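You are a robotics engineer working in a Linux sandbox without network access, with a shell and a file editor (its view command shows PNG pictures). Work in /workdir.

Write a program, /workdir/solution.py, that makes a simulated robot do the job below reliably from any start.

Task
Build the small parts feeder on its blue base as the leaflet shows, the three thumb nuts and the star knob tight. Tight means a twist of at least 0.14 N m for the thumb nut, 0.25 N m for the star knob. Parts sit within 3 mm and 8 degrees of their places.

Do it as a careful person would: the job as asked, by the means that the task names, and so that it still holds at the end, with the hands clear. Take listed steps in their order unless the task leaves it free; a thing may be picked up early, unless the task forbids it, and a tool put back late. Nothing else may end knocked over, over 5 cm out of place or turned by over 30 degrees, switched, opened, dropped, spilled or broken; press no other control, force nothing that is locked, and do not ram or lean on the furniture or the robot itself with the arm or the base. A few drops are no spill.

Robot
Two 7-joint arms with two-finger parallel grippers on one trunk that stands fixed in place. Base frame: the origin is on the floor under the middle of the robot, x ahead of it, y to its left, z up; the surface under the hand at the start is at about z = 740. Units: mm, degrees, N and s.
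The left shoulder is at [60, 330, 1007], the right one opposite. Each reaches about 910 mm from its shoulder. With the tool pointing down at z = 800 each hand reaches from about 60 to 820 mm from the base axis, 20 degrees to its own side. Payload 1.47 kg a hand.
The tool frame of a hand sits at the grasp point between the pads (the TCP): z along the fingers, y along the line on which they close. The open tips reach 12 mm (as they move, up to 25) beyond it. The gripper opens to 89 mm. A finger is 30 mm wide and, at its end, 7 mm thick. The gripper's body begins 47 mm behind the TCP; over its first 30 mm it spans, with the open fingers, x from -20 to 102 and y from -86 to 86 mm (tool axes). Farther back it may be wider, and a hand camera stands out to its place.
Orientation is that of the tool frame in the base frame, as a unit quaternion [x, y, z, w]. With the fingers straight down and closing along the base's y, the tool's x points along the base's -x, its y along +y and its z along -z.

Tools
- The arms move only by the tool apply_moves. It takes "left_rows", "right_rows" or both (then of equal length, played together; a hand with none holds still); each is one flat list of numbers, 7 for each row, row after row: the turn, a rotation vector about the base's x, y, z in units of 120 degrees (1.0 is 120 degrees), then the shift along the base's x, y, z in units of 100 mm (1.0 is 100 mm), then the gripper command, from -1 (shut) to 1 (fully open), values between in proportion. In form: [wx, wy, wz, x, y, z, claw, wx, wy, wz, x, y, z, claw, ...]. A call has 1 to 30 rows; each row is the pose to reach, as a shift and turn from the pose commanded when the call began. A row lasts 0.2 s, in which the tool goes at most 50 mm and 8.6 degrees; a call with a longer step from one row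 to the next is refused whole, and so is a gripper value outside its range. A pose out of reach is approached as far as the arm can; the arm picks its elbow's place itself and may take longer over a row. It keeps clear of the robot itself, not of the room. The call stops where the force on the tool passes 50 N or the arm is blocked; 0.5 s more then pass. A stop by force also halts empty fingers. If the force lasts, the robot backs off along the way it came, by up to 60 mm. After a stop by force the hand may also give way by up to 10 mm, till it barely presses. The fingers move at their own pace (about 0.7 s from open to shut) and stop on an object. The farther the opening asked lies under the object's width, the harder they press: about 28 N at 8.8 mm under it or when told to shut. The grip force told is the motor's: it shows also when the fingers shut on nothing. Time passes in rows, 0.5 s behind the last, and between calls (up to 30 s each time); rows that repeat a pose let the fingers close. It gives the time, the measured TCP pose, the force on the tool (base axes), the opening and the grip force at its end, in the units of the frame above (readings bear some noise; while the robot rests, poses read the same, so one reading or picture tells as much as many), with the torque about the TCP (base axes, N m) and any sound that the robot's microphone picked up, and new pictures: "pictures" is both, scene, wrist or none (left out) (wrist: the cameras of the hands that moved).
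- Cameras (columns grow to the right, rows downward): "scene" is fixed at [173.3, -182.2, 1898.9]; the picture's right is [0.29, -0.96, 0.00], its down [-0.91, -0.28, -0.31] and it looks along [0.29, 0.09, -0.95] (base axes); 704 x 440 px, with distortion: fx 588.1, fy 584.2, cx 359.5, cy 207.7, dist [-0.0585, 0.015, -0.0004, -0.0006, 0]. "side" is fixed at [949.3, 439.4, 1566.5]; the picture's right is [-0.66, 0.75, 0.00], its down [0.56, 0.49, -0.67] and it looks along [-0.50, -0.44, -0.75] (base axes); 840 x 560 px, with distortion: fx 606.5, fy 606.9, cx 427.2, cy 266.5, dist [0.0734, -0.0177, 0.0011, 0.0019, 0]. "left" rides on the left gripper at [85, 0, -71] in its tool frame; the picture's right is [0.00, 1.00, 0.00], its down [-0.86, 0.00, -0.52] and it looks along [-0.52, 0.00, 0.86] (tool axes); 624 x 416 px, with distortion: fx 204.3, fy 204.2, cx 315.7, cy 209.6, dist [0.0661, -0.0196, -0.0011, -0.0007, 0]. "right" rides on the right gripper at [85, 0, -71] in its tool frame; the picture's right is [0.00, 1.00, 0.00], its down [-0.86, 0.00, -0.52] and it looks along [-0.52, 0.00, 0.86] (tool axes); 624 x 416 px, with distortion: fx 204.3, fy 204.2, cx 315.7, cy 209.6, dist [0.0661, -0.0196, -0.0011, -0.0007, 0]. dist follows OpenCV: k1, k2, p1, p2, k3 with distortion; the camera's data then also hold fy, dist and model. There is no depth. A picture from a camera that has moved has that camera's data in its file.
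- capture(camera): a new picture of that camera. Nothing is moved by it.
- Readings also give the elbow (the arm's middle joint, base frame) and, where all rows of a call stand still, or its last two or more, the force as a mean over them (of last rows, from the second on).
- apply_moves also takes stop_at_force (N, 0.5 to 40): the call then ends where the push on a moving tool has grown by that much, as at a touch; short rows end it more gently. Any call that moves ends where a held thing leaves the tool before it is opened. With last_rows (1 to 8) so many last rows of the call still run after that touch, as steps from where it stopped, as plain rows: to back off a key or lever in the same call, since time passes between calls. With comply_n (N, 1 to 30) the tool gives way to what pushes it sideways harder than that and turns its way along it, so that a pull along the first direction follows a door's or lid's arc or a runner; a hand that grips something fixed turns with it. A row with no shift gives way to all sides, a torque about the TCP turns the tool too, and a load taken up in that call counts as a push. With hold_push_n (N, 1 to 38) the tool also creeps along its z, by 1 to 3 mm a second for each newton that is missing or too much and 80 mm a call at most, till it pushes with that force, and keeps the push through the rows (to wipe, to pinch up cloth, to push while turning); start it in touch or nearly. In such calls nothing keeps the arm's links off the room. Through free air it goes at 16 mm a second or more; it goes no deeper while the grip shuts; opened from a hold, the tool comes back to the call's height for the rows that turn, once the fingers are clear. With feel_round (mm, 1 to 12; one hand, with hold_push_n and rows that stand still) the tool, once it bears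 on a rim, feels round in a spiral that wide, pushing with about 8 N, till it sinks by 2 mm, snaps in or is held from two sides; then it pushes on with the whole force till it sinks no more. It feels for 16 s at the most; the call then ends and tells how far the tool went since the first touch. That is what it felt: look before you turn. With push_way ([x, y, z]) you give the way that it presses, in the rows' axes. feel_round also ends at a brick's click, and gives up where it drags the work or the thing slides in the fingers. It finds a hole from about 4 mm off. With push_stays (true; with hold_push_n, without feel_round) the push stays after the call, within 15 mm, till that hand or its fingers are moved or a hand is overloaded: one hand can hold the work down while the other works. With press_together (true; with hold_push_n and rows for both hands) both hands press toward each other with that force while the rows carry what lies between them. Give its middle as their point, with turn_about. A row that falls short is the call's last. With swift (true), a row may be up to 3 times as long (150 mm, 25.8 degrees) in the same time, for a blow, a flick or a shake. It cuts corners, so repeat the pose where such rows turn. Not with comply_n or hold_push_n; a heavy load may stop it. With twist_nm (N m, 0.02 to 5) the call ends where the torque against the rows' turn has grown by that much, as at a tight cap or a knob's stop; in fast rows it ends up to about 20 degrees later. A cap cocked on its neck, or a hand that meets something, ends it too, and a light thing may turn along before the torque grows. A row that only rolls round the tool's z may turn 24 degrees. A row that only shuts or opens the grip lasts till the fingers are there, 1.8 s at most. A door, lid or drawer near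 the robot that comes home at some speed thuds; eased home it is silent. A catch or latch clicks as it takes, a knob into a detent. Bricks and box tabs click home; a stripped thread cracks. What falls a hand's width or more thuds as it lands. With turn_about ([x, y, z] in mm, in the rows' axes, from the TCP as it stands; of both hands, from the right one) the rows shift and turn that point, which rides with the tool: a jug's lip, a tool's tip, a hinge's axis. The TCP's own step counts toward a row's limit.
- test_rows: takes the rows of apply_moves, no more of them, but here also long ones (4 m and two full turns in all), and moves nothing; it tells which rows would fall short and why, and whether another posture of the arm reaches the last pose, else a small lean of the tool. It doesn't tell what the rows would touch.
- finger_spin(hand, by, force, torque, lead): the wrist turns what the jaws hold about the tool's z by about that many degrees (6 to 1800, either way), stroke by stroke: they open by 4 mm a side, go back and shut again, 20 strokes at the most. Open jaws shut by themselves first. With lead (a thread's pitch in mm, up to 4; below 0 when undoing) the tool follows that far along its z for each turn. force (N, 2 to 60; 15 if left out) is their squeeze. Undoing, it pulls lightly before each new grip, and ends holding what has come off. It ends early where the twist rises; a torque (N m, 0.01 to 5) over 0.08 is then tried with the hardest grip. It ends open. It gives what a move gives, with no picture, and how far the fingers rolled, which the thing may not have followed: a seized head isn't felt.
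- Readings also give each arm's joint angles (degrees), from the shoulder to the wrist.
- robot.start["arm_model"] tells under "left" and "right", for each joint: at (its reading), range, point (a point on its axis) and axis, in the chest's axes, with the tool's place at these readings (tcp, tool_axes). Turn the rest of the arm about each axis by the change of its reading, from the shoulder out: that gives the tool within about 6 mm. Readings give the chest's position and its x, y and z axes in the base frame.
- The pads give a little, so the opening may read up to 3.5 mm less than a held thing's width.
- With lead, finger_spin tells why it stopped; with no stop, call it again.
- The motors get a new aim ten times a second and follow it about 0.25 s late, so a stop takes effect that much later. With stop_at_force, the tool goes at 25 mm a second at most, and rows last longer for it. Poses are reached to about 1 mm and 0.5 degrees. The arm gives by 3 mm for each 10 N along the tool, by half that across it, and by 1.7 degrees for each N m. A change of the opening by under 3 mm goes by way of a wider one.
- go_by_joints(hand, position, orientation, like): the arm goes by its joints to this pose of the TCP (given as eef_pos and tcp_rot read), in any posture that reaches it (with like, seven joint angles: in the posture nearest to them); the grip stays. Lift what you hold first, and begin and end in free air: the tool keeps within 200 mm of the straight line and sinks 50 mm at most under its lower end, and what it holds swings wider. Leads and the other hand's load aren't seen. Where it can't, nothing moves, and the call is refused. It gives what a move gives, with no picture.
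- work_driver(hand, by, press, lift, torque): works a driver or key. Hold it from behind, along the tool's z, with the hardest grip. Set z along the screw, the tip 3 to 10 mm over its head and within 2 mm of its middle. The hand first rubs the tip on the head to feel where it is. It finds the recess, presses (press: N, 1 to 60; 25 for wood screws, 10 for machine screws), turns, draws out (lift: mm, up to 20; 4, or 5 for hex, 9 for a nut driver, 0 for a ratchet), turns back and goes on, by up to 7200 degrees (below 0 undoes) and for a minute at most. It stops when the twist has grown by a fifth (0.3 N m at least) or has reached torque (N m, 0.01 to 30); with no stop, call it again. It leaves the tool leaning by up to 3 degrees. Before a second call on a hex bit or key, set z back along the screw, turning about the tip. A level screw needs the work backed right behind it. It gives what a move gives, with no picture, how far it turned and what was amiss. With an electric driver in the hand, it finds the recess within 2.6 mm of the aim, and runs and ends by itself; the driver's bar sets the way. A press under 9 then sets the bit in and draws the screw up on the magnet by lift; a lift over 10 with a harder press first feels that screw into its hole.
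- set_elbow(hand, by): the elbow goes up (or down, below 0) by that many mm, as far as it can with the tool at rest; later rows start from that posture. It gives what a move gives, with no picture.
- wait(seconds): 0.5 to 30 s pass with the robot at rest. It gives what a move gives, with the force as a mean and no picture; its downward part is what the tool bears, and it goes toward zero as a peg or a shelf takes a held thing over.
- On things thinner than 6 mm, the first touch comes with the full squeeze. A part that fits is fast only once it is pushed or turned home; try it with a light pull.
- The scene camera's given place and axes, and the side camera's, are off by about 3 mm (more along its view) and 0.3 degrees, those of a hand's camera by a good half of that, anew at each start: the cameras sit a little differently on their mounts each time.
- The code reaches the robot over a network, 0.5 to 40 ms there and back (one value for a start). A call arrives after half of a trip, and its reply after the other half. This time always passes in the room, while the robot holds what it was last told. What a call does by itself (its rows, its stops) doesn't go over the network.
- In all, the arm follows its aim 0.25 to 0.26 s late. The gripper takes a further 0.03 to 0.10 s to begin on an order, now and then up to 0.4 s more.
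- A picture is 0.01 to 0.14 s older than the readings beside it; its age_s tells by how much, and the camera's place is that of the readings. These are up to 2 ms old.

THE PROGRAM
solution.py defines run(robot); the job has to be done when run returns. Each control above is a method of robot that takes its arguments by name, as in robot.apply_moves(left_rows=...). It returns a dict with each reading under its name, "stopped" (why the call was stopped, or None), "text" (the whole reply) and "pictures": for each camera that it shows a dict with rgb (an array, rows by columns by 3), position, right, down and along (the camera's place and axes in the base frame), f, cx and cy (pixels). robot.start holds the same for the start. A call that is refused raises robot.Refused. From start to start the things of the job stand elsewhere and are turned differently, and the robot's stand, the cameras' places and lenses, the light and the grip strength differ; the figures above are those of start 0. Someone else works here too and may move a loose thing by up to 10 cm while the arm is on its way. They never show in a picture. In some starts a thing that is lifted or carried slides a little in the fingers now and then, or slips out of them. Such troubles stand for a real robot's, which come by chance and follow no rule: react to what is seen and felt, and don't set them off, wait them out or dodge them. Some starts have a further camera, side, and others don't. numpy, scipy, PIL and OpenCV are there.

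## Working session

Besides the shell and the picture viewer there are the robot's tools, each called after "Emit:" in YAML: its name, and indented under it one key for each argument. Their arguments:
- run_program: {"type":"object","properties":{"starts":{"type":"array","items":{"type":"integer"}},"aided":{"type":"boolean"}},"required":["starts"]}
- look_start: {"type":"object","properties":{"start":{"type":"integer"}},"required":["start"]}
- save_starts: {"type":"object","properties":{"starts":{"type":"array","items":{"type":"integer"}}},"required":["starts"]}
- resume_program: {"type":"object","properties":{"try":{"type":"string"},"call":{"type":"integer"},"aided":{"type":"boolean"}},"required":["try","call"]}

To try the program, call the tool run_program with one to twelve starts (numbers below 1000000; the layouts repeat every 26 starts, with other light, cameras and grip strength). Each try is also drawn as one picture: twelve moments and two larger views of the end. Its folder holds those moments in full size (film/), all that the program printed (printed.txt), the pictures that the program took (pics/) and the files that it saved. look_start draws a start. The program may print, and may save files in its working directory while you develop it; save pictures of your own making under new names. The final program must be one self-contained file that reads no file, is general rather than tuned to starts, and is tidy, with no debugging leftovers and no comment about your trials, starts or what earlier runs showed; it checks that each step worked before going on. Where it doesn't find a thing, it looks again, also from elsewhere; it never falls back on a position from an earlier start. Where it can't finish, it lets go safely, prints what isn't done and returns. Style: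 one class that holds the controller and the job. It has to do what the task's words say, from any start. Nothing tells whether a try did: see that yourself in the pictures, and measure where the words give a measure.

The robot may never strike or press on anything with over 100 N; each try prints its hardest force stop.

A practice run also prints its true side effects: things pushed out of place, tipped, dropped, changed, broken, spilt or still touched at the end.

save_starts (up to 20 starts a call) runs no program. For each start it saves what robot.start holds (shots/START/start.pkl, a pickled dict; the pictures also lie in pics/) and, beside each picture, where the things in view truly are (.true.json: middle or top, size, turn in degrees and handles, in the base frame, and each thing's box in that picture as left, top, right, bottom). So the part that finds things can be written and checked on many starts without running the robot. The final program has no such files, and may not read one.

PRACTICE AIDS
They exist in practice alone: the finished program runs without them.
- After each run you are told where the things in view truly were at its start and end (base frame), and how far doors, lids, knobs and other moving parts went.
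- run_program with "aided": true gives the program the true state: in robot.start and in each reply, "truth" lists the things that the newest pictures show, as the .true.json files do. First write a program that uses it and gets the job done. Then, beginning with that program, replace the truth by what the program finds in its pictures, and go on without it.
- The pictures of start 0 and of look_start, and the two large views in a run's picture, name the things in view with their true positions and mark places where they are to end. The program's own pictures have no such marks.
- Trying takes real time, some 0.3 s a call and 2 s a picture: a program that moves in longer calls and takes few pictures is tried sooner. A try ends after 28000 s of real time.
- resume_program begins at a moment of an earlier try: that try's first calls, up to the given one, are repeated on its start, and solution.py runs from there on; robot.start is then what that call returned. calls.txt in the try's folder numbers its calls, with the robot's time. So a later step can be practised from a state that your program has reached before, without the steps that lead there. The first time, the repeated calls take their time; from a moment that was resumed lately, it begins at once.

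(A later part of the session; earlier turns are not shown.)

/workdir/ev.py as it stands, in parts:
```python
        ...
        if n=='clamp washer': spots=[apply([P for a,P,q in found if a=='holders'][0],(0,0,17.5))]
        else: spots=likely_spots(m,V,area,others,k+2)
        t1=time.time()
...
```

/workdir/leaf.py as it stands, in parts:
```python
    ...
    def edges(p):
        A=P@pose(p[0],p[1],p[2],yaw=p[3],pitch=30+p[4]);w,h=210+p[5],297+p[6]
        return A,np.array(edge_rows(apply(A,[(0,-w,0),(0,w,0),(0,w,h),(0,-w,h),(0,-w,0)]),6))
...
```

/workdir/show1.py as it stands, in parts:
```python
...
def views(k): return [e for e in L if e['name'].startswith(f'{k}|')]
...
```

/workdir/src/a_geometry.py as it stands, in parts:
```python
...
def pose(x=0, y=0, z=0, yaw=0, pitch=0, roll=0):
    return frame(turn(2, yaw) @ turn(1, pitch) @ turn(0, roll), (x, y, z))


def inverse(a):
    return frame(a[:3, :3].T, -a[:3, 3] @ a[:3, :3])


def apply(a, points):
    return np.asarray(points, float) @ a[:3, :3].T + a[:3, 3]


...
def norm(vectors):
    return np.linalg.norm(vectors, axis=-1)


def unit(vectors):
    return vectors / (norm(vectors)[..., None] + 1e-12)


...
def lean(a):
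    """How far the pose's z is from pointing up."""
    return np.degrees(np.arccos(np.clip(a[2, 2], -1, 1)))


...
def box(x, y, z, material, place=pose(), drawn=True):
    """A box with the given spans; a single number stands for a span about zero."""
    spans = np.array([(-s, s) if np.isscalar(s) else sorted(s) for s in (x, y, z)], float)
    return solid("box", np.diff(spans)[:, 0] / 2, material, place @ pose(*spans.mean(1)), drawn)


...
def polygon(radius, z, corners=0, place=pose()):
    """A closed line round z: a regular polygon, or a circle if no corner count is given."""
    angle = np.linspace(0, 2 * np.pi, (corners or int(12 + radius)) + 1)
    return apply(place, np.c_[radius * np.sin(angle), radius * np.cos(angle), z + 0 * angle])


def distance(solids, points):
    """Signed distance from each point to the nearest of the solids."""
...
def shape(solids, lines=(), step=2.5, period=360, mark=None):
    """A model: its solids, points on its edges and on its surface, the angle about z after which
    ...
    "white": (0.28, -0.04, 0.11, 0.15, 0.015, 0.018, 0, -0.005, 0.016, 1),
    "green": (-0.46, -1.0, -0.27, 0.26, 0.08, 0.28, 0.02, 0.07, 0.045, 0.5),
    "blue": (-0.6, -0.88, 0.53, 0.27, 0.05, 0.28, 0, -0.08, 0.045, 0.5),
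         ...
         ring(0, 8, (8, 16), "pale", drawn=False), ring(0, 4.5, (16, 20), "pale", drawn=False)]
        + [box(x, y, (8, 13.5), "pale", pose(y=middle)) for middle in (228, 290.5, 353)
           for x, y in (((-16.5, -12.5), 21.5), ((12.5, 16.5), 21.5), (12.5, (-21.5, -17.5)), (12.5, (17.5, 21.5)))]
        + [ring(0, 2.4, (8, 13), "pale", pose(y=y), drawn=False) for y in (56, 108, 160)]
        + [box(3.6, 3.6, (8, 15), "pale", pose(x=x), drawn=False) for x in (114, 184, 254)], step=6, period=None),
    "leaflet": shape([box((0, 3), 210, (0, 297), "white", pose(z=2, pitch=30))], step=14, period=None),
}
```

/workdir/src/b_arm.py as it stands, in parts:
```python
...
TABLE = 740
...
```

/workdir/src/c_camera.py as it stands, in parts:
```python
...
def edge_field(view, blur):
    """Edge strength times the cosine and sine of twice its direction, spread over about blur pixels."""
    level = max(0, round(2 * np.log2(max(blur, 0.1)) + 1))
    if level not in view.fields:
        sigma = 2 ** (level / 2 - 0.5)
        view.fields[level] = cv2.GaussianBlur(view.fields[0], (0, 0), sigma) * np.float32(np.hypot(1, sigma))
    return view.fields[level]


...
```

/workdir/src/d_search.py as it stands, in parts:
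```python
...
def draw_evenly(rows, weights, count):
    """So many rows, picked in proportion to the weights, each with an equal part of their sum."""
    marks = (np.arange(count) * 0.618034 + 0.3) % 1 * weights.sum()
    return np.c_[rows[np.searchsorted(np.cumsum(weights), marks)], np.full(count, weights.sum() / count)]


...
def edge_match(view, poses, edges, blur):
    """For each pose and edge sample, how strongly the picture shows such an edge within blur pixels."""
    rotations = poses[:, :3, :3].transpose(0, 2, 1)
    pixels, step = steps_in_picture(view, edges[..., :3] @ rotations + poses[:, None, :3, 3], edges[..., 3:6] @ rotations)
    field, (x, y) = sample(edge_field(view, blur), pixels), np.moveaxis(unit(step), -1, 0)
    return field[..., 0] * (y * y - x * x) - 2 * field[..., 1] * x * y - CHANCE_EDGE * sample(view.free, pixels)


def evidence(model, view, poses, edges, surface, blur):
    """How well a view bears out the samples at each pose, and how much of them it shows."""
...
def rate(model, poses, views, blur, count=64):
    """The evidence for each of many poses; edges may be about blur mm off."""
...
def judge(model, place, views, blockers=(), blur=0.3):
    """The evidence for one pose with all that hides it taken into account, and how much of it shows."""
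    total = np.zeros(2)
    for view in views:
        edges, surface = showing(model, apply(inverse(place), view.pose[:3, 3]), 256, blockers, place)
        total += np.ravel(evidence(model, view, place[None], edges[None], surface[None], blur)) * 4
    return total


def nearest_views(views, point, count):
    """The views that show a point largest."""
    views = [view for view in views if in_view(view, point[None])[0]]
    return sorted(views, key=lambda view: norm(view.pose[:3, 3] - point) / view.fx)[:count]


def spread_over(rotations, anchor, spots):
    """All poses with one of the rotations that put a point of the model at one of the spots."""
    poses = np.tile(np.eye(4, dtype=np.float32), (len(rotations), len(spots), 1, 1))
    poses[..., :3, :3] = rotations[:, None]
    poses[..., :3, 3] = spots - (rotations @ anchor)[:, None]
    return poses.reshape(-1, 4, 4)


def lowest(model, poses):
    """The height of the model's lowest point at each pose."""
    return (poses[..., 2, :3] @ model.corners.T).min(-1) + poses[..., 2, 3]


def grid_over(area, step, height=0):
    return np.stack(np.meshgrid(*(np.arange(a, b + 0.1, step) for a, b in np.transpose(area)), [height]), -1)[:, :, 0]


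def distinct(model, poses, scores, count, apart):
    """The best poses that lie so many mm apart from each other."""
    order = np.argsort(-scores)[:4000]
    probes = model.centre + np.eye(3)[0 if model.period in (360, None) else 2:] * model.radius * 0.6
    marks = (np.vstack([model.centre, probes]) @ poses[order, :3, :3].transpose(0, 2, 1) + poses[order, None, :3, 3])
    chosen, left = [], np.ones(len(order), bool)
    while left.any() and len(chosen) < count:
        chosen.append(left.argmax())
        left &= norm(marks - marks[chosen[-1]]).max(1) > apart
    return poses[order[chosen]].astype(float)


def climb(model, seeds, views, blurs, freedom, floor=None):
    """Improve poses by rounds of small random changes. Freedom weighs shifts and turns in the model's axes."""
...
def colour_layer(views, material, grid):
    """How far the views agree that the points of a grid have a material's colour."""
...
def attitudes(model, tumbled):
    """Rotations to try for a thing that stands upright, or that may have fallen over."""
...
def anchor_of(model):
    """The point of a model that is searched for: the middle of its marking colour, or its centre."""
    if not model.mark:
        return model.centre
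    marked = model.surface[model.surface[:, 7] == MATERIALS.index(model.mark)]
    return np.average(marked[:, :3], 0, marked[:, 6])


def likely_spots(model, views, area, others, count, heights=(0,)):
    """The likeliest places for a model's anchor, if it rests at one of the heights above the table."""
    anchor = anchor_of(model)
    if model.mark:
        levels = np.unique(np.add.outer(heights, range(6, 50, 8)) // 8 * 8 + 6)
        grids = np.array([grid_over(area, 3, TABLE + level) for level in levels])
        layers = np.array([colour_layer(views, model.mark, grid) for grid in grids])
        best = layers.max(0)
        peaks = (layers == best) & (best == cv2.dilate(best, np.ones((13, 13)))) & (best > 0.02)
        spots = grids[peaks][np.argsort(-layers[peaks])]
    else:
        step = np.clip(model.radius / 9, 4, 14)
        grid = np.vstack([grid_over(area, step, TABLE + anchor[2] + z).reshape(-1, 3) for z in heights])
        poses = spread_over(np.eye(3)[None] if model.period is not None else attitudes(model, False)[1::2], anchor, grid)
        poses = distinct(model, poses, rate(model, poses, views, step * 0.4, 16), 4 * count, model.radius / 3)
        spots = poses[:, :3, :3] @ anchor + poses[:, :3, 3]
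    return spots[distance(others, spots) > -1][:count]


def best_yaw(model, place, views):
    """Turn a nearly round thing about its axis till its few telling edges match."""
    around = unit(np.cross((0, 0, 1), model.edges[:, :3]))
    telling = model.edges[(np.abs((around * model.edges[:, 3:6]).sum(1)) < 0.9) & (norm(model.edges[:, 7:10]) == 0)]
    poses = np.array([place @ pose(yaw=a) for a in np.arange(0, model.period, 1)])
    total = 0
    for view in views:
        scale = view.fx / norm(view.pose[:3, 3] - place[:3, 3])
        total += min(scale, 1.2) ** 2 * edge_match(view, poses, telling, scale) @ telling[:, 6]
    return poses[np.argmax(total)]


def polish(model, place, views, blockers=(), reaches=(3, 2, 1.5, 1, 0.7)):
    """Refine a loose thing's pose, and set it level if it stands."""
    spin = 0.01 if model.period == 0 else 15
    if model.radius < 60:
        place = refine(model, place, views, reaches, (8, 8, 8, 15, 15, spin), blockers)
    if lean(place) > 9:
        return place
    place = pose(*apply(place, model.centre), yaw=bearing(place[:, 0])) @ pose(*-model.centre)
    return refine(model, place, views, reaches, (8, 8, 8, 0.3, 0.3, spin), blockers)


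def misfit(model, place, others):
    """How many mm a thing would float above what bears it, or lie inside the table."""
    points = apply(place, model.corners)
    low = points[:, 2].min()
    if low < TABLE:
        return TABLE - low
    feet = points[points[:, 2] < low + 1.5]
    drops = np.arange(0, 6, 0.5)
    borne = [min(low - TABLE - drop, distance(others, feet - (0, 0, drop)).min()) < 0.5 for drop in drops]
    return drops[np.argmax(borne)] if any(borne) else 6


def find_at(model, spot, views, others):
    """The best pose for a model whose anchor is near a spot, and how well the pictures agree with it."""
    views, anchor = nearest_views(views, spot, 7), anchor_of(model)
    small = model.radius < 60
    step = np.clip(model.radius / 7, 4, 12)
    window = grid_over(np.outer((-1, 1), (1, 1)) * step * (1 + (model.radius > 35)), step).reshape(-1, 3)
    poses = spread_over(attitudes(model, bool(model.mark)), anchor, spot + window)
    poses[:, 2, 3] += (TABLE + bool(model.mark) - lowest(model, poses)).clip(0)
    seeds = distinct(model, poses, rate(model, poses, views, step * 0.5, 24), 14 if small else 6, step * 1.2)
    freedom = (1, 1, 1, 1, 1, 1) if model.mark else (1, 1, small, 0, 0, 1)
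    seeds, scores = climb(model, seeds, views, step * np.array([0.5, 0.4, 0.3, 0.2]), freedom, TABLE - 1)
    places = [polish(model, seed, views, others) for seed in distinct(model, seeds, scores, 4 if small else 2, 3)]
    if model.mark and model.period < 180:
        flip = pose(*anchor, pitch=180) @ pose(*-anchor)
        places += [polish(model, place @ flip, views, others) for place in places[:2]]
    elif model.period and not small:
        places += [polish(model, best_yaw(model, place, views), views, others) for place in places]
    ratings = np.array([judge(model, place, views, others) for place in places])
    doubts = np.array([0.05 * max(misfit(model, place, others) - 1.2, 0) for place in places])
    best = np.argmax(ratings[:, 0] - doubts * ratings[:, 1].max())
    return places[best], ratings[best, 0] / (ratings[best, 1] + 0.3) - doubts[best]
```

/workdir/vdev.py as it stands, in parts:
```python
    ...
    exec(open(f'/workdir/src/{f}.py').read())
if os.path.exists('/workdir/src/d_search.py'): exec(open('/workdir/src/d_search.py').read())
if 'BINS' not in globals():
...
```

View /workdir/v/a.png

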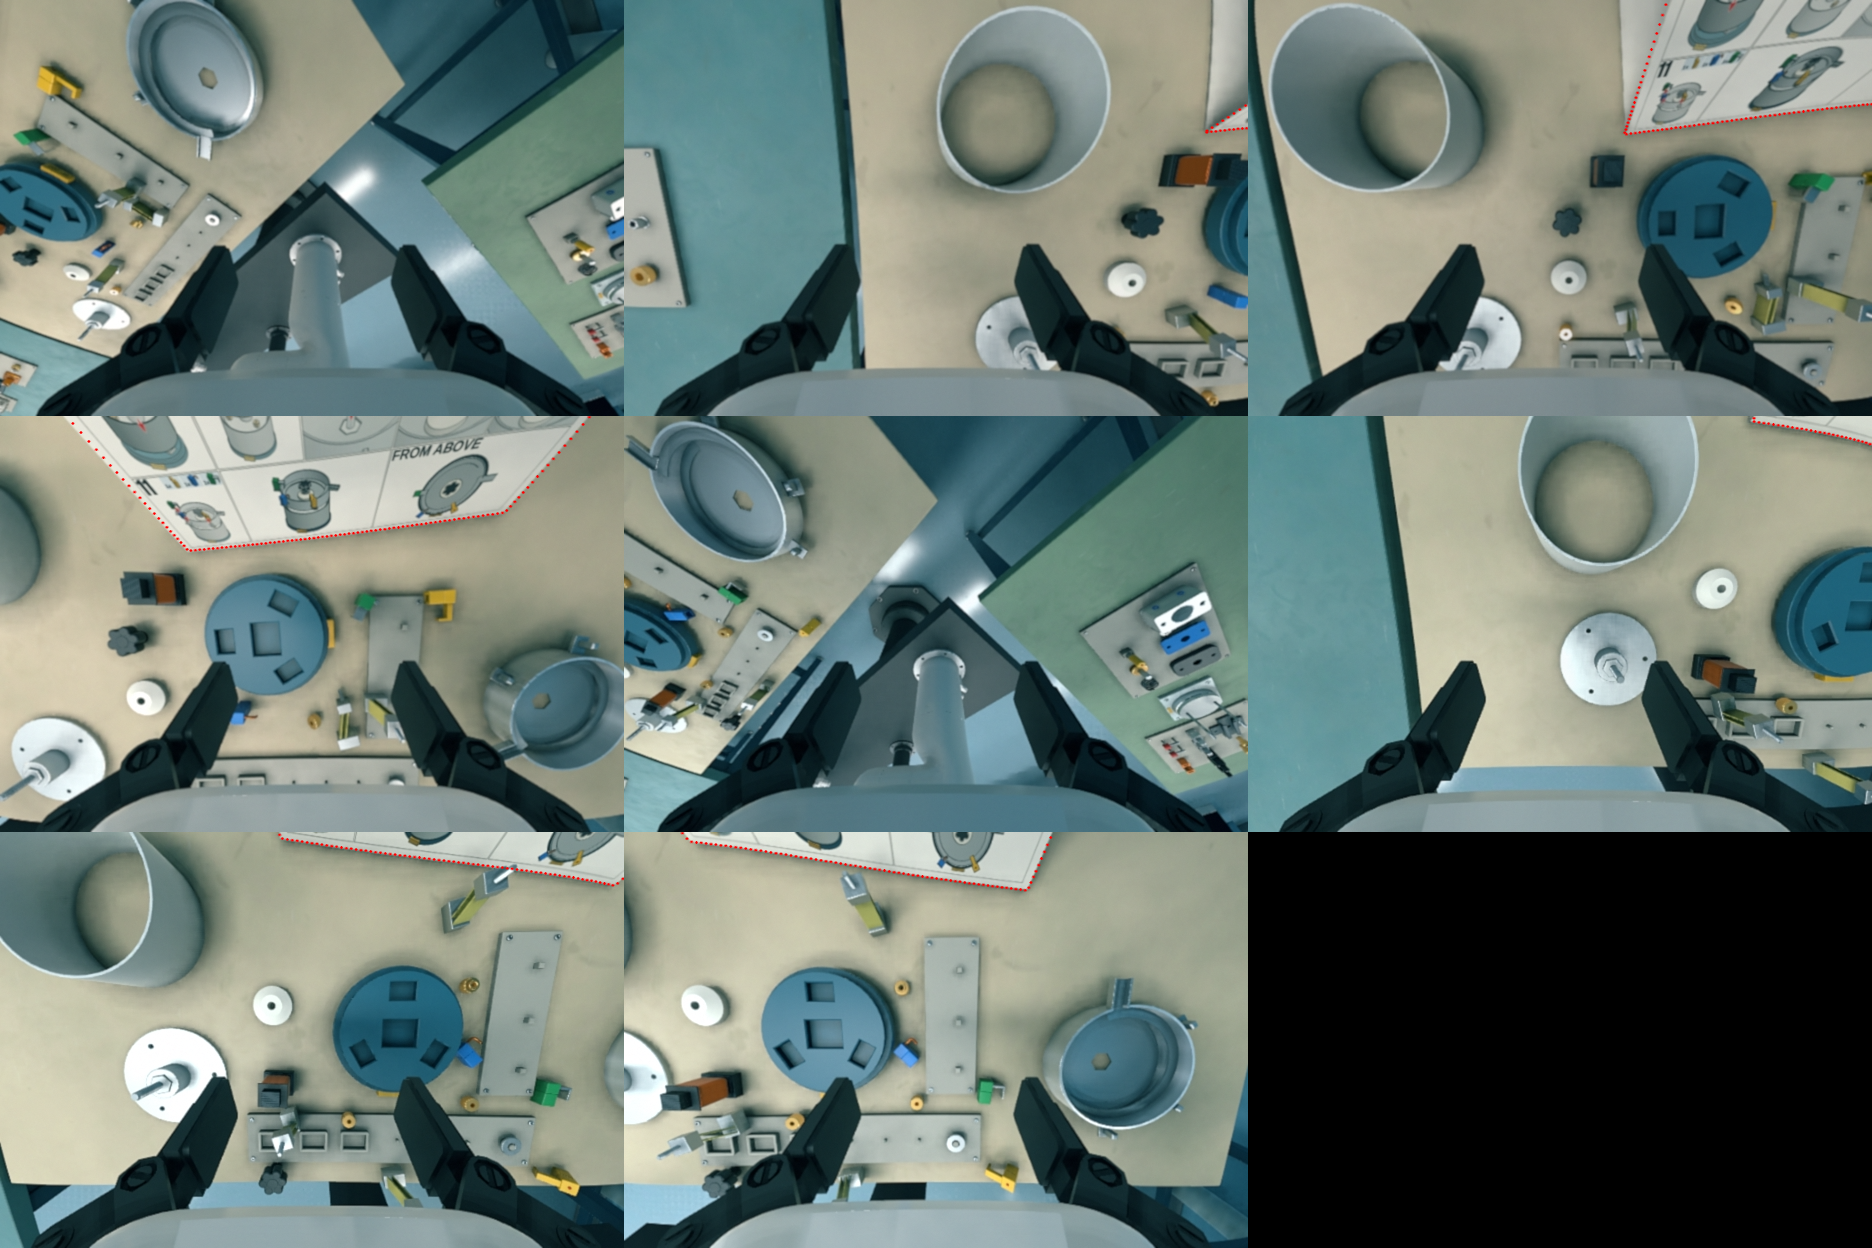

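```bash
cd /workdir && export OMP_NUM_THREADS=1 OPENBLAS_NUM_THREADS=1; python3 - <<'E'
p='src/a_geometry.py';s=open(p).read()
s=s.replace('''    "leaflet": shape([box((0, 3), 210, (0, 297), "white", pose(z=2, pitch=30))], step=14, period=None),''','''    "leaflet": shape(
        [box((0, 2), 211, (0, 301), "paper", pose(z=6, pitch=30)), box((3, 170), 211, (0, 5), "paper", drawn=False)],
        step=12, period=None),''')
s=s.replace('''    "green": (''','''    "paper": (0.15, -0.045, 0.105, 0.2, 0.04, 0.02, 0, -0.005, 0.017, 3),
    "green": (''')
open(p,'w').write(s)
p='src/d_search.py';s=open(p).read()
s=s.replace('''        layers = np.array([colour_layer(views, model.mark, grid) for grid in grids])
''','''        layers = [colour_layer(views, model.mark, grid) for grid in grids]
        layers = np.array([layer - cv2.blur(layer, (35, 35)).clip(0) for layer in layers])
''')
s=s.replace('''        poses = spread_over(np.eye(3)[None] if model.period is not None else attitudes(model, False)[1::2], anchor, grid)
        poses = distinct(model, poses, rate(model, poses, views, step * 0.4, 16), 4 * count, model.radius / 3)
''','''        fixture = model.period is None
        poses = spread_over(attitudes(model, False)[::2] if fixture else np.eye(3)[None], anchor, grid)
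        poses = poses[distance(others, poses[:, :3, :3] @ anchor + poses[:, :3, 3]) > -1]
        seeds = distinct(model, poses, rate(model, poses, views, step * 0.4, 32 if fixture else 16), 12 * count, 2.5 * step)
        seeds, _ = climb(model, seeds, views, step * np.array([0.5, 0.3]), (1, 1, 0, 0, 0, fixture))
        poses = distinct(model, seeds, [judge(model, seed, views[:12], others, step / 4)[0] for seed in seeds], count, 2.5 * step)
''')
s=s.replace("order = np.argsort(-scores)[:4000]","order = np.argsort(scores)[:-4000:-1]")
s=s.replace('''        total += np.ravel(evidence(model, view, place[None], edges[None], surface[None], blur)) * 4
    return total
''','''        total += np.ravel(evidence(model, view, place[None], edges[None], surface[None], blur)) * 4
    return total


def surrounded(model, place, views):
    """How much the table round a thing has the thing's own colour."""
    around = pose(*apply(place, model.centre)[:2], TABLE)
    grid = polygon(model.radius + 8, 0, 32, around)[None]
    return colour_layer(views, model.mark, grid).clip(0).mean() if model.mark else 0
''')
s=s.replace('''    if model.mark and model.period < 180:
        flip = pose(*anchor, pitch=180) @ pose(*-anchor)
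        places += [polish(model, place @ flip, views, others) for place in places[:2]]
''','''    if model.mark:
        flips = [pose(*anchor, roll=180) @ pose(*-anchor), pose(*anchor, pitch=180) @ pose(*-anchor)]
        places += [polish(model, place @ flip, views, others) for place, flip in zip(places, flips * (model.period < 180) or flips[:1] * 2)]
''')
s=s.replace('''    return places[best], ratings[best, 0] / (ratings[best, 1] + 0.3) - doubts[best]''','''    total, shown = ratings[best]
    return places[best], total / (shown + 0.3) - doubts[best] - surrounded(model, places[best], views)''')
open(p,'w').write(s)
E
sed -i 's/likely_spots(m,V,area,others,k+2)/likely_spots(m,V,area,others,k+2)/' ev.py
(NOSIDE=1 python3 ev.py 40 26 > v/e0.txt 2>&1 &  NOSIDE=1 python3 ev.py 43 49 > v/e1.txt 2>&1; wait); cat v/e0.txt v/e1.txt
```

```text
40 [[215.0, -620.0], [875.0, 565.0]] 
  feeder base: q1.71 e0.4 t0/0 y0;  next [] (6.1+4.2s)
  leaflet: q0.77 [360.9 179.5   0. ] -1.1 t0;  next [] (6.3+0.3s)
  drive cover: q1.45 e1.6 t0/0 y0;  next [0.15, -0.32] (3.6+1.1s)
  feeder bowl: q1.04 e2.2 t0/0 y1;  next [0.09, -0.4] (10.7+5.8s)
  drive plate: q1.42 e2.3 t0/0 y-1;  next [0.46] (6.4+3.4s)
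  holders: q0.19 [  -3.2 -127.9    0.6] -0.5 t0;  next [] (18.8+3.4s)
  magnet coil: q1.33 e1.1 t0/0 y0;  next [0.02] (0.9+4.0s)
  spring pack: q1.06 e1.1 t77/76 y0; q0.81 e0.8 t52/53 y0; q0.52 e1.6 t0/0 y-1;  next [] (0.7+7.2s)
  light gate: q1.47 e1.4 t31/31 y0;  next [-0.08, -0.29] (0.6+6.3s)
  track wiper: q1.11 e1.3 t0/0 y2;  next [-0.56, -0.62] (0.6+3.9s)
  air jet: q1.20 e1.7 t89/90 y0;  next [-0.49, -0.58] (0.8+4.3s)
  thumb nut: q1.16 e1.7 t0/0 y0; q1.04 e4.7 t179/0 y0 BAD; q0.71 e2.1 t0/0 y0;  next [-0.0, -0.47] (0.9+7.3s)
  centre cone: q1.69 e1.0 t0/0 y0;  next [0.74, 0.33] (0.8+3.8s)
  star knob: q0.66 [ 25.5 506.9   1.8] 60.0 t0;  next [0.15, 0.15] (0.6+6.2s)
  clamp washer: q-0.76 e133.9 t0/0 y0 BAD;  next [] (0.0+0.7s) 119
26 [[215.0, -680.0], [895.0, 515.0]] 
  feeder base: q1.73 e0.2 t0/0 y0;  next [] (3.8+4.1s)
  leaflet: q0.88 [379.3  88.9  -0.4] 6.2 t0;  next [] (5.5+0.4s)
  drive cover: q1.58 e1.2 t0/0 y0;  next [0.2, 0.13] (4.0+1.2s)
  feeder bowl: q1.07 e1.5 t0/0 y1;  next [-0.56] (6.9+6.2s)
  drive plate: q1.40 e1.7 t0/0 y-1;  next [0.68] (7.6+3.0s)
  holders: q1.05 [-0.4 -1.  -0.6] 0.2 t0;  next [] (19.5+3.2s)
  magnet coil: q1.32 e1.7 t0/0 y1;  next [-0.82] (0.5+4.6s)
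  spring pack: q1.05 e1.5 t0/0 y1; q0.88 e1.4 t91/90 y0; q0.78 e0.8 t0/0 y2;  next [] (1.0+7.5s)
  light gate: q1.24 e2.3 t87/90 y0;  next [-0.07, -0.36] (0.6+5.4s)
  track wiper: q0.77 e3.5 t12/0 y1 BAD;  next [-0.71] (0.6+3.4s)
  air jet: q1.23 e1.1 t0/0 y-0;  next [] (0.7+2.2s)
  thumb nut: q1.33 e1.1 t42/43 y0; q1.11 e2.2 t0/0 y0; q1.08 e1.3 t173/180 y0;  next [-0.04, -0.05] (0.7+8.5s)
  centre cone: q1.29 e1.5 t0/0 y0;  next [0.35] (0.9+4.9s)
  star knob: q0.75 [235.8 379.4   0.7] -73.6 t0;  next [0.37, 0.32] (0.8+4.0s)
  clamp washer: q0.66 e1.6 t0/0 y0;  next [] (0.0+0.4s) 112
43 [[215.0, -680.0], [880.0, 515.0]] 
  feeder base: q1.66 e0.2 t0/0 y-0;  next [] (5.7+3.9s)
  leaflet: q0.57 [345.3 215.1  -0.4] -2.4 t0;  next [] (6.2+0.5s)
  drive cover: q1.37 e1.3 t0/0 y0;  next [0.03] (3.8+1.4s)
  feeder bowl: q0.93 e2.7 t0/0 y-0;  next [0.0, -0.31] (12.3+4.4s)
  drive plate: q1.09 e1.3 t0/0 y-1;  next [0.49] (7.5+2.1s)
  holders: q0.36 [-1.1 58.3 -0.3] -0.1 t0;  next [] (17.8+1.6s)
  magnet coil: q1.18 e1.6 t0/0 y-0;  next [] (0.9+3.0s)
  spring pack: q0.65 e1.7 t0/0 y0; q0.57 e1.0 t91/90 y0; q0.33 e2.4 t0/0 y0;  next [] (0.6+7.0s)
  light gate: q1.22 e1.9 t30/31 y0;  next [-0.2, -0.28] (0.7+5.2s)
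  track wiper: q0.28 e11.2 t88/88 y0 BAD;  next [-0.95] (0.9+3.4s)
  air jet: q0.91 e2.2 t179/0 y1 BAD;  next [-0.67] (0.5+3.7s)
  thumb nut: q1.12 e1.8 t0/0 y0; q0.88 e2.6 t82/90 y0; q0.85 e4.3 t164/0 y0 BAD;  next [0.05, 0.01] (0.7+7.0s)
  centre cone: q1.56 e1.4 t0/0 y0;  next [0.52, 0.43] (0.5+5.3s)
  star knob: q0.89 [104.7 408.4   0.8] 53.3 t0;  next [0.29, 0.16] (0.7+8.5s)
  clamp washer: q-0.50 e55.3 t0/0 y0 BAD;  next [] (0.0+1.2s) 117
49 [[315.0, -570.0], [980.0, 615.0]] 
  feeder base: q1.79 e0.7 t0/0 y0;  next [] (3.9+3.3s)
  leaflet: q0.40 [365.8  33.8  -1.6] -6.7 t0;  next [0.14] (4.4+0.3s)
  drive cover: q1.43 e0.5 t0/0 y0;  next [0.2, -0.22] (3.4+1.3s)
  feeder bowl: q1.09 e1.6 t0/0 y-0;  next [-0.41] (7.7+5.5s)
  drive plate: q1.36 e2.1 t0/0 y-1;  next [0.55] (6.2+3.8s)
  holders: q0.44 [  1.9 -63.5   1.7] 0.5 t0;  next [] (18.4+2.6s)
  magnet coil: q1.38 e1.6 t0/0 y-0;  next [-0.78] (0.5+4.3s)
  spring pack: q0.83 e0.8 t0/0 y1; q0.81 e1.5 t0/0 y-1; q0.79 e0.9 t0/0 y-3;  next [0.02] (0.6+13.5s)
  light gate: q1.37 e0.8 t29/31 y0;  next [-0.06] (0.6+4.9s)
  track wiper: q1.26 e0.3 t88/90 y0;  next [-0.36, -0.69] (0.6+2.8s)
  air jet: q1.49 e0.7 t90/90 y0;  next [-0.24, -0.47] (0.7+2.8s)
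  thumb nut: q1.40 e0.3 t174/180 y0; q1.28 e1.7 t0/0 y0; q0.99 e1.2 t0/0 y0;  next [0.61, -0.22] (0.8+9.7s)
  centre cone: q1.70 e1.4 t0/0 y0;  next [0.65] (0.9+3.7s)
  star knob: q0.52 [-50.5 334.1  35.6] 83.7 t131;  next [0.38, -0.16] (0.7+6.2s)
  clamp washer: q-0.91 e54.7 t0/0 y0 BAD;  next [] (0.0+1.1s) 115
```

```bash
cd /workdir && export OMP_NUM_THREADS=1 OPENBLAS_NUM_THREADS=1; python3 - <<'E'
p='src/d_search.py';s=open(p).read()
a=s.index('        fixture = model.period is None');b=s.index("        spots = poses[:, :3, :3] @ anchor + poses[:, :3, 3]")
s=s[:a]+'''        fixture = model.period is None
        poses = spread_over(attitudes(model, False)[::2] if fixture else np.eye(3)[None], anchor, grid)
        probes = draw_evenly(model.surface[:, :3], model.surface[:, 6], 30)[:, :3]
        probes = probes @ poses[:, :3, :3].transpose(0, 2, 1) + poses[:, None, :3, 3]
        inside = distance(others, probes.reshape(-1, 3)).reshape(-1, 30) < (4 if fixture else -1)
        poses = poses[inside.mean(1) < 0.15]
        seeds = distinct(model, poses, rate(model, poses, views, step * 0.4, 40 if fixture else 16), 12 * count, 2 * step)
        seeds, scores = climb(model, seeds, views, step * np.array([0.5, 0.3]), (1, 1, 0, 0, 0, fixture))
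        poses = distinct(model, seeds, scores, count, model.radius / 3)
'''+s[b:]
a=s.index('def misfit(')
s=s[:a]+'''def doubt(model, place, others):
    """What speaks against a pose by itself: it floats, lies inside the table or is not upright."""
    points = apply(place, model.corners)
    low = points[:, 2].min()
    feet = points[points[:, 2] < low + 1.5]
    gap = max(TABLE - low, 0)
    while gap < 9 and low - gap > TABLE + 0.5 and distance(others, feet - (0, 0, gap)).min() > 0.5:
        gap += 0.5
    return 0.06 * max(gap - 1, 0) + 0.05 * (lean(place) > 9) + 0.1 * (lean(place) > 120 and model.period > 0)


def best_of(model, poses, views, others, step, freedom, count):
    """The few poses that match best, after they have been improved and refined."""
    seeds = distinct(model, poses, rate(model, poses, views, step * 0.5, 24), 4 * count, step * 1.2)
    seeds, scores = climb(model, seeds, views, step * np.array([0.5, 0.4, 0.3, 0.2]), freedom, TABLE - 1)
    return [polish(model, seed, views, others) for seed in distinct(model, seeds, scores, count, 3)]


def find_at(model, spot, views, others):
    """The best pose for a model whose anchor is near a spot, and how well the pictures agree with it."""
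    views, anchor = nearest_views(views, spot, 7), anchor_of(model)
    step = np.clip(model.radius / 7, 4, 12)
    window = spot + grid_over(np.outer((-1, 1), (1, 1)) * step * (1 + (model.radius > 35)), step).reshape(-1, 3)
    small, places = model.radius < 60, []
    for tumbled in (False, True)[:1 + bool(model.mark)]:
        poses = spread_over(attitudes(model, tumbled), anchor, window)
        poses[:, 2, 3] += (TABLE - lowest(model, poses)).clip(0)
        places += best_of(model, poses, views, others, step, (1, 1, small, tumbled, tumbled, 1), 2 + tumbled)
    if model.mark:
        flip = pose(*anchor, roll=180) @ pose(*-anchor)
        places += [polish(model, place @ flip, views, others) for place in places[1:4]]
    elif model.period and not small:
        places += [polish(model, best_yaw(model, place, views), views, others) for place in places]
    ratings = np.array([judge(model, place, views, others) for place in places])
    doubts = np.array([doubt(model, place, others) for place in places])
    best = np.argmax(ratings[:, 0] - doubts * ratings[:, 1].max())
    total, shown = ratings[best]
    return places[best], total / (shown + 0.3) - doubts[best] - surrounded(model, places[best], views)
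'''
open(p,'w').write(s)
E
(NOSIDE=1 python3 ev.py 40 26 > v/e0.txt 2>&1 &  NOSIDE=1 python3 ev.py 43 49 > v/e1.txt 2>&1; wait); cat v/e0.txt v/e1.txt
```

```text
40 [[215.0, -620.0], [875.0, 565.0]] 
  feeder base: q1.71 e0.4 t0/0 y0;  next [] (3.8+5.2s)
  leaflet: q0.77 [361.  179.4  -0. ] -1.1 t0;  next [] (6.0+0.6s)
  drive cover: q1.45 e1.6 t0/0 y0;  next [0.41, 0.21] (2.5+2.0s)
  feeder bowl: q1.04 e2.1 t0/0 y1;  next [0.1] (4.2+6.5s)
  drive plate: q1.42 e2.3 t0/0 y-1;  next [0.47] (4.9+4.4s)
  holders: q0.38 [ -1.  -63.1  -0.5] -0.2 t0;  next [0.24] (12.0+3.7s)
  magnet coil: q1.33 e1.1 t0/0 y0;  next [-0.09] (0.9+7.6s)
  spring pack: q1.01 e1.1 t77/76 y0; q0.76 e0.8 t52/53 y0; q0.52 e1.6 t0/0 y-1;  next [] (0.7+11.6s)
  light gate: q1.40 e1.4 t30/31 y0;  next [-0.13, -0.37] (0.8+9.7s)
  track wiper: q1.13 e1.3 t0/0 y2;  next [-0.33, -0.69] (0.9+6.9s)
  air jet: q1.15 e1.5 t89/90 y0;  next [-0.65, -0.8] (0.8+6.0s)
  thumb nut: q1.16 e1.7 t0/0 y0; q1.06 e1.2 t0/0 y0; q0.97 e1.9 t0/0 y0;  next [-0.06, -0.31] (0.9+13.3s)
  centre cone: q1.70 e1.0 t0/0 y0;  next [0.65, 0.29] (0.9+7.7s)
  star knob: q0.69 [ 25.3 506.8   1.5] -0.6 t0;  next [0.16, 0.03] (0.9+14.0s)
  clamp washer: q-0.60 e54.1 t0/0 y0 BAD;  next [] (0.0+0.8s) 140
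26 [[215.0, -680.0], [895.0, 515.0]] 
  feeder base: q1.73 e0.4 t0/0 y0;  next [] (2.5+5.1s)
  leaflet: q0.84 [377.4 104.3   0.2] 6.2 t0;  next [] (5.7+0.8s)
  drive cover: q1.58 e1.2 t0/0 y0;  next [0.13] (2.3+1.8s)
  feeder bowl: q1.10 e2.0 t0/0 y1;  next [] (1.7+7.8s)
  drive plate: q1.40 e1.7 t0/0 y-1;  next [0.69] (3.8+4.1s)
  holders: q1.05 [-0.4 -1.  -0.6] 0.2 t0;  next [0.09] (8.3+4.9s)
  magnet coil: q1.30 e2.2 t0/0 y1;  next [-0.93] (1.0+8.6s)
  spring pack: q1.05 e1.5 t0/0 y1; q0.83 e1.4 t91/90 y0; q0.78 e0.8 t0/0 y2;  next [] (0.8+13.4s)
  light gate: q1.19 e2.3 t87/90 y0;  next [-0.17, -0.31] (0.8+9.7s)
  track wiper: q1.10 e2.2 t0/0 y-0;  next [-0.81] (0.7+5.1s)
  air jet: q1.23 e1.1 t0/0 y-0;  next [] (0.8+4.0s)
  thumb nut: q1.28 e1.1 t42/43 y0; q1.11 e2.1 t0/0 y0; q1.00 e1.1 t176/180 y0;  next [-0.09, -0.11] (0.8+13.4s)
  centre cone: q1.33 e1.6 t0/0 y0;  next [0.27] (0.9+9.2s)
  star knob: q0.78 [235.8 379.4   0.7] 46.4 t0;  next [0.12, -0.08] (0.5+6.9s)
  clamp washer: q0.66 e1.6 t0/0 y0;  next [] (0.0+0.5s) 126
43 [[215.0, -680.0], [880.0, 515.0]] 
  feeder base: q1.66 e0.5 t0/0 y-0;  next [] (4.1+5.0s)
  leaflet: q0.95 [344.9 201.8  -0.3] -1.3 t0;  next [] (5.9+0.9s)
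  drive cover: q1.37 e1.3 t0/0 y0;  next [0.22, 0.2] (2.5+1.9s)
  feeder bowl: q0.93 e2.4 t0/0 y-0;  next [-0.09] (4.2+7.2s)
  drive plate: q1.09 e1.3 t0/0 y-1;  next [0.48] (5.3+3.4s)
  holders: q0.22 [-170.6   -0.4    2. ] -0.1 t0;  next [0.2] (11.2+3.5s)
  magnet coil: q1.18 e1.6 t0/0 y-0;  next [] (1.0+4.1s)
  spring pack: q0.56 e1.8 t0/0 y0; q0.50 e1.0 t91/90 y0; q0.39 e2.6 t0/0 y-1;  next [] (0.7+10.4s)
  light gate: q1.17 e2.2 t30/31 y0;  next [-0.22, -0.31] (0.8+7.7s)
  track wiper: q0.19 e11.1 t92/88 y0 BAD;  next [-0.83] (0.8+5.7s)
  air jet: q1.23 e2.0 t0/0 y0;  next [-0.99] (1.0+5.8s)
  thumb nut: q0.83 e2.6 t82/90 y0; q0.81 e4.2 t162/0 y0 BAD; q0.69 e1.8 t0/0 y0;  next [0.14, -0.04] (0.9+11.9s)
  centre cone: q1.59 e1.4 t0/0 y0;  next [0.42, 0.28] (0.9+6.2s)
  star knob: q0.88 [104.6 408.5   0.7] -126.7 t0;  next [0.18, 0.05] (0.7+12.5s)
  clamp washer: q0.35 e173.0 t0/0 y0 BAD;  next [] (0.0+0.9s) 127
49 [[315.0, -570.0], [980.0, 615.0]] 
  feeder base: q1.79 e0.7 t0/0 y0;  next [] (2.4+4.8s)
  leaflet: q0.40 [364.   34.3   2.7] -7.0 t0;  next [0.1] (4.7+0.5s)
  drive cover: q1.43 e0.5 t0/0 y0;  next [0.26, -0.21] (1.7+1.9s)
  feeder bowl: q1.10 e1.7 t0/0 y-1;  next [-0.1] (1.5+8.3s)
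  drive plate: q1.36 e2.1 t0/0 y-1;  next [0.56] (3.7+4.0s)
  holders: q0.44 [  2.3 -63.8   1.7] 0.7 t0;  next [] (7.4+3.7s)
  magnet coil: q1.37 e1.6 t0/0 y-0;  next [-0.81] (0.7+8.1s)
  spring pack: q0.82 e0.6 t0/0 y1; q0.81 e1.5 t0/0 y-1; q0.78 e0.9 t0/0 y-3;  next [-0.15] (0.7+21.8s)
  light gate: q1.32 e0.8 t29/31 y0;  next [-0.08] (0.8+9.3s)
  track wiper: q1.21 e0.3 t88/90 y0;  next [-0.49, -0.65] (0.8+5.5s)
  air jet: q1.44 e0.7 t90/90 y0;  next [-0.48, -0.76] (0.8+5.4s)
  thumb nut: q1.38 e0.5 t175/180 y0; q1.29 e1.8 t0/0 y0; q0.99 e1.2 t0/0 y0;  next [0.54, 0.21] (0.7+12.3s)
  centre cone: q1.70 e1.4 t0/0 y0;  next [0.55] (0.8+6.2s)
  star knob: q0.38 [-50.  348.    0.6] 6.7 t0;  next [0.32, -0.17] (0.7+9.7s)
  clamp washer: q-0.97 e60.6 t0/0 y0 BAD;  next [] (0.0+0.5s) 129
```

```bash
cd /workdir && export OMP_NUM_THREADS=1 OPENBLAS_NUM_THREADS=1; python3 - <<'E'
p='src/a_geometry.py';s=open(p).read()
s=s.replace('''"pale", pose(y=middle)) for middle''','''"pale", pose(y=middle), drawn=False) for middle''')
s=s.replace('''for x in (114, 184, 254)], step=6, period=None),''','''for x in (114, 184, 254)],
        step=6, period=None),''')
open(p,'w').write(s)
p='src/c_camera.py';s=open(p).read()
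s=s.replace('''        view.fields[level] = cv2.GaussianBlur(view.fields[0], (0, 0), sigma) * np.float32(np.hypot(1, sigma))
''','''        field = cv2.GaussianBlur(view.fields[0], (0, 0), sigma) * np.float32(np.hypot(1, sigma))
        view.fields[level] = field / np.maximum(norm(field)[..., None] / 0.6, 1)
''')
open(p,'w').write(s)
p='src/d_search.py';s=open(p).read()
a=s.index('def best_yaw(');b=s.index('def polish(')
s=s[:a]+'''def best_along(model, place, views, moves):
    """Of a series of turns or slides, the one at which the few edges that tell them apart match best."""
    edges = model.edges
    way = unit(apply(inverse(moves[0]) @ moves[1], edges[:, :3]) - edges[:, :3])
    telling = edges[(np.abs((way * edges[:, 3:6]).sum(1)) < 0.9) & (norm(edges[:, 7:10]) == 0)]
    poses, total = place @ np.array(moves), 0
    for view in views:
        scale = view.fx / norm(view.pose[:3, 3] - apply(place, model.centre))
        total += min(scale, 1.2) ** 2 * edge_match(view, poses, telling, scale * model.radius ** 0.5 / 8) @ telling[:, 6]
    return poses[np.argmax(total)]


'''+s[b:]
s=s.replace('''    elif model.period and not small:
        places += [polish(model, best_yaw(model, place, views), views, others) for place in places]
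''','''    elif model.period is None:
        for way in ((0, 1), (1, 0)):
            slides = [pose(*np.multiply(way, length)) for length in range(-200, 200, 2)]
            places += [polish(model, best_along(model, place, views, slides), views, others) for place in places]
    elif model.period:
        turns = [pose(yaw=angle) for angle in range(model.period)]
        places += [polish(model, best_along(model, place, views, turns), views, others) for place in places]
''')
s=s.replace("views, anchor = nearest_views(views, spot, 7), anchor_of(model)","views, anchor = nearest_views(views, spot, 7 if model.period is not None else 16), anchor_of(model)")
open(p,'w').write(s)
E
(NOSIDE=1 python3 ev.py 40 26 > v/e0.txt 2>&1 &  NOSIDE=1 python3 ev.py 43 49 > v/e1.txt 2>&1; wait); cat v/e0.txt v/e1.txt
```

```text
40 [[215.0, -620.0], [875.0, 565.0]] 
  feeder base: q1.71 e0.4 t0/0 y0;  next [] (2.8+3.9s)
  leaflet: q0.98 [361.2 179.2  -0.4] -1.0 t0;  next [] (5.0+0.9s)
  drive cover: q1.44 e1.6 t0/0 y0;  next [0.23] (1.4+1.2s)
  feeder bowl: q1.04 e2.1 t0/0 y0;  next [0.13] (2.6+4.8s)
  drive plate: q1.38 e2.2 t0/0 y-50 BAD;  next [0.48] (3.3+2.9s)
  holders: q1.00 [-0.9  0.2 -0.3] 0.0 t0;  next [] (7.3+15.3s)
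  magnet coil: q1.33 e1.1 t0/0 y0;  next [-0.09] (0.6+6.0s)
  spring pack: q0.99 e0.7 t77/76 y0; q0.82 e1.1 t53/53 y0; q0.52 e1.5 t0/0 y-1;  next [] (0.6+9.4s)
  light gate: q1.40 e1.4 t30/31 y0;  next [-0.17, -0.41] (0.7+6.7s)
  track wiper: q1.13 e1.3 t0/0 y2;  next [-0.33, -0.8] (0.6+4.7s)
  air jet: q1.15 e1.7 t90/90 y0;  next [-0.65, -0.8] (0.6+4.6s)
  thumb nut: q1.17 e1.7 t0/0 y0; q1.04 e1.3 t0/0 y0; q0.98 e2.0 t0/0 y0;  next [0.14, -0.38] (0.6+9.9s)
  centre cone: q1.70 e1.0 t0/0 y0;  next [0.69, 0.29] (0.5+5.3s)
  star knob: q0.69 [ 25.3 506.8   1.5] -0.6 t0;  next [0.18, 0.09] (0.6+9.2s)
  clamp washer: q0.86 e0.7 t0/0 y0;  next [] (0.0+0.5s) 112
26 [[215.0, -680.0], [895.0, 515.0]] 
  feeder base: q1.73 e0.4 t0/0 y0;  next [] (2.6+3.6s)
  leaflet: q1.10 [379.   89.    0.5] 6.2 t0;  next [] (4.7+1.7s)
  drive cover: q1.57 e1.2 t0/0 y0;  next [0.2] (1.8+1.2s)
  feeder bowl: q1.09 e2.0 t0/0 y1;  next [0.03] (1.4+6.4s)
  drive plate: q1.40 e1.7 t0/0 y-1;  next [0.69] (3.0+2.8s)
  holders: q1.01 [-0.1 -0.3  0.7] 0.2 t0;  next [] (5.4+17.4s)
  magnet coil: q1.30 e2.2 t0/0 y1;  next [-0.98] (0.6+5.4s)
  spring pack: q1.03 e1.8 t0/0 y0; q0.81 e1.6 t91/90 y0; q0.78 e0.8 t0/0 y2;  next [] (0.7+8.7s)
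  light gate: q1.20 e2.3 t87/90 y0;  next [-0.16, -0.3] (0.6+6.6s)
  track wiper: q1.11 e2.2 t0/0 y-1;  next [-0.74] (0.6+4.1s)
  air jet: q1.21 e1.1 t0/0 y-0;  next [] (0.6+2.8s)
  thumb nut: q1.28 e1.1 t42/43 y0; q1.12 e2.1 t0/0 y0; q1.00 e1.1 t176/180 y0;  next [-0.04, -0.09] (0.7+9.9s)
  centre cone: q1.35 e2.0 t0/0 y0;  next [0.28] (0.6+6.3s)
  star knob: q0.78 [235.8 379.4   0.7] 46.4 t0;  next [0.12, 0.11] (0.7+7.3s)
  clamp washer: q0.68 e1.6 t0/0 y0;  next [] (0.0+0.5s) 109
43 [[215.0, -680.0], [880.0, 515.0]] 
  feeder base: q1.66 e0.5 t0/0 y-0;  next [] (3.3+3.7s)
  leaflet: q1.12 [345.6 153.3  -0.7] -1.3 t0;  next [] (5.0+1.7s)
  drive cover: q1.37 e1.3 t0/0 y0;  next [0.26, 0.2] (1.8+1.2s)
  feeder bowl: q0.93 e2.4 t0/0 y0;  next [0.33, 0.16] (2.9+2.9s)
  drive plate: q1.09 e1.3 t0/0 y-1;  next [0.47] (2.8+2.4s)
  holders: q1.03 [ 0.3 -1.1 -0. ] 0.1 t0;  next [] (7.0+14.0s)
  magnet coil: q1.18 e1.5 t0/0 y-1;  next [] (0.7+2.5s)
  spring pack: q0.56 e1.8 t0/0 y0; q0.52 e0.9 t91/90 y0; q0.34 e2.7 t0/0 y-1;  next [] (0.6+9.7s)
  light gate: q1.20 e1.9 t30/31 y0;  next [-0.23, -0.32] (0.8+8.3s)
  track wiper: q1.14 e1.2 t89/88 y0;  next [-0.71] (0.7+4.5s)
  air jet: q1.23 e2.0 t0/0 y0;  next [-1.0] (0.6+4.4s)
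  thumb nut: q1.11 e1.8 t0/0 y0; q0.84 e4.5 t92/90 y0 BAD; q0.81 e4.2 t162/0 y0 BAD;  next [0.14, -0.1] (0.7+9.4s)
  centre cone: q1.59 e1.4 t0/0 y0;  next [0.51, 0.27] (0.6+5.2s)
  star knob: q0.88 [104.7 408.5   0.8] -126.7 t0;  next [0.24, 0.08] (0.6+9.9s)
  clamp washer: q0.66 e2.3 t0/0 y0;  next [] (0.0+0.5s) 108
49 [[315.0, -570.0], [980.0, 615.0]] 
  feeder base: q1.79 e0.7 t0/0 y0;  next [] (2.1+3.7s)
  leaflet: q0.61 [384.2 124.6   0.4] -9.5 t0;  next [] (3.2+1.0s)
  drive cover: q1.44 e0.5 t0/0 y0;  next [0.27, 0.23] (1.4+1.3s)
  feeder bowl: q1.09 e1.7 t0/0 y-0;  next [0.19, -0.09] (1.4+4.6s)
  drive plate: q1.36 e2.2 t0/0 y-1;  next [0.58] (3.4+3.3s)
  holders: q1.12 [-1.1 -0.3 -0.1] 0.1 t0;  next [-0.28] (6.2+7.8s)
  magnet coil: q1.38 e1.6 t0/0 y-0;  next [-0.74] (0.7+6.3s)
  spring pack: q0.82 e0.6 t0/0 y1; q0.80 e1.5 t0/0 y-1; q0.78 e1.0 t0/0 y-2;  next [-0.11] (0.6+14.2s)
  light gate: q1.32 e0.8 t29/31 y0;  next [-0.07] (0.8+6.9s)
  track wiper: q1.12 e0.3 t87/90 y0;  next [-0.48, -0.54] (0.5+3.9s)
  air jet: q1.44 e0.7 t90/90 y0;  next [-0.5, -0.58] (0.6+4.0s)
  thumb nut: q1.38 e0.5 t175/180 y0; q1.29 e1.7 t0/0 y0; q1.00 e1.3 t0/0 y0;  next [0.71, -0.24] (0.5+9.2s)
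  centre cone: q1.70 e1.4 t0/0 y0;  next [0.62] (0.7+5.0s)
  star knob: q0.42 [-57.8 349.9   0.6] -10.3 t14;  next [0.13, -0.21] (0.6+8.4s)
  clamp washer: q1.13 e0.6 t0/0 y0;  next [] (0.0+0.4s) 103
```

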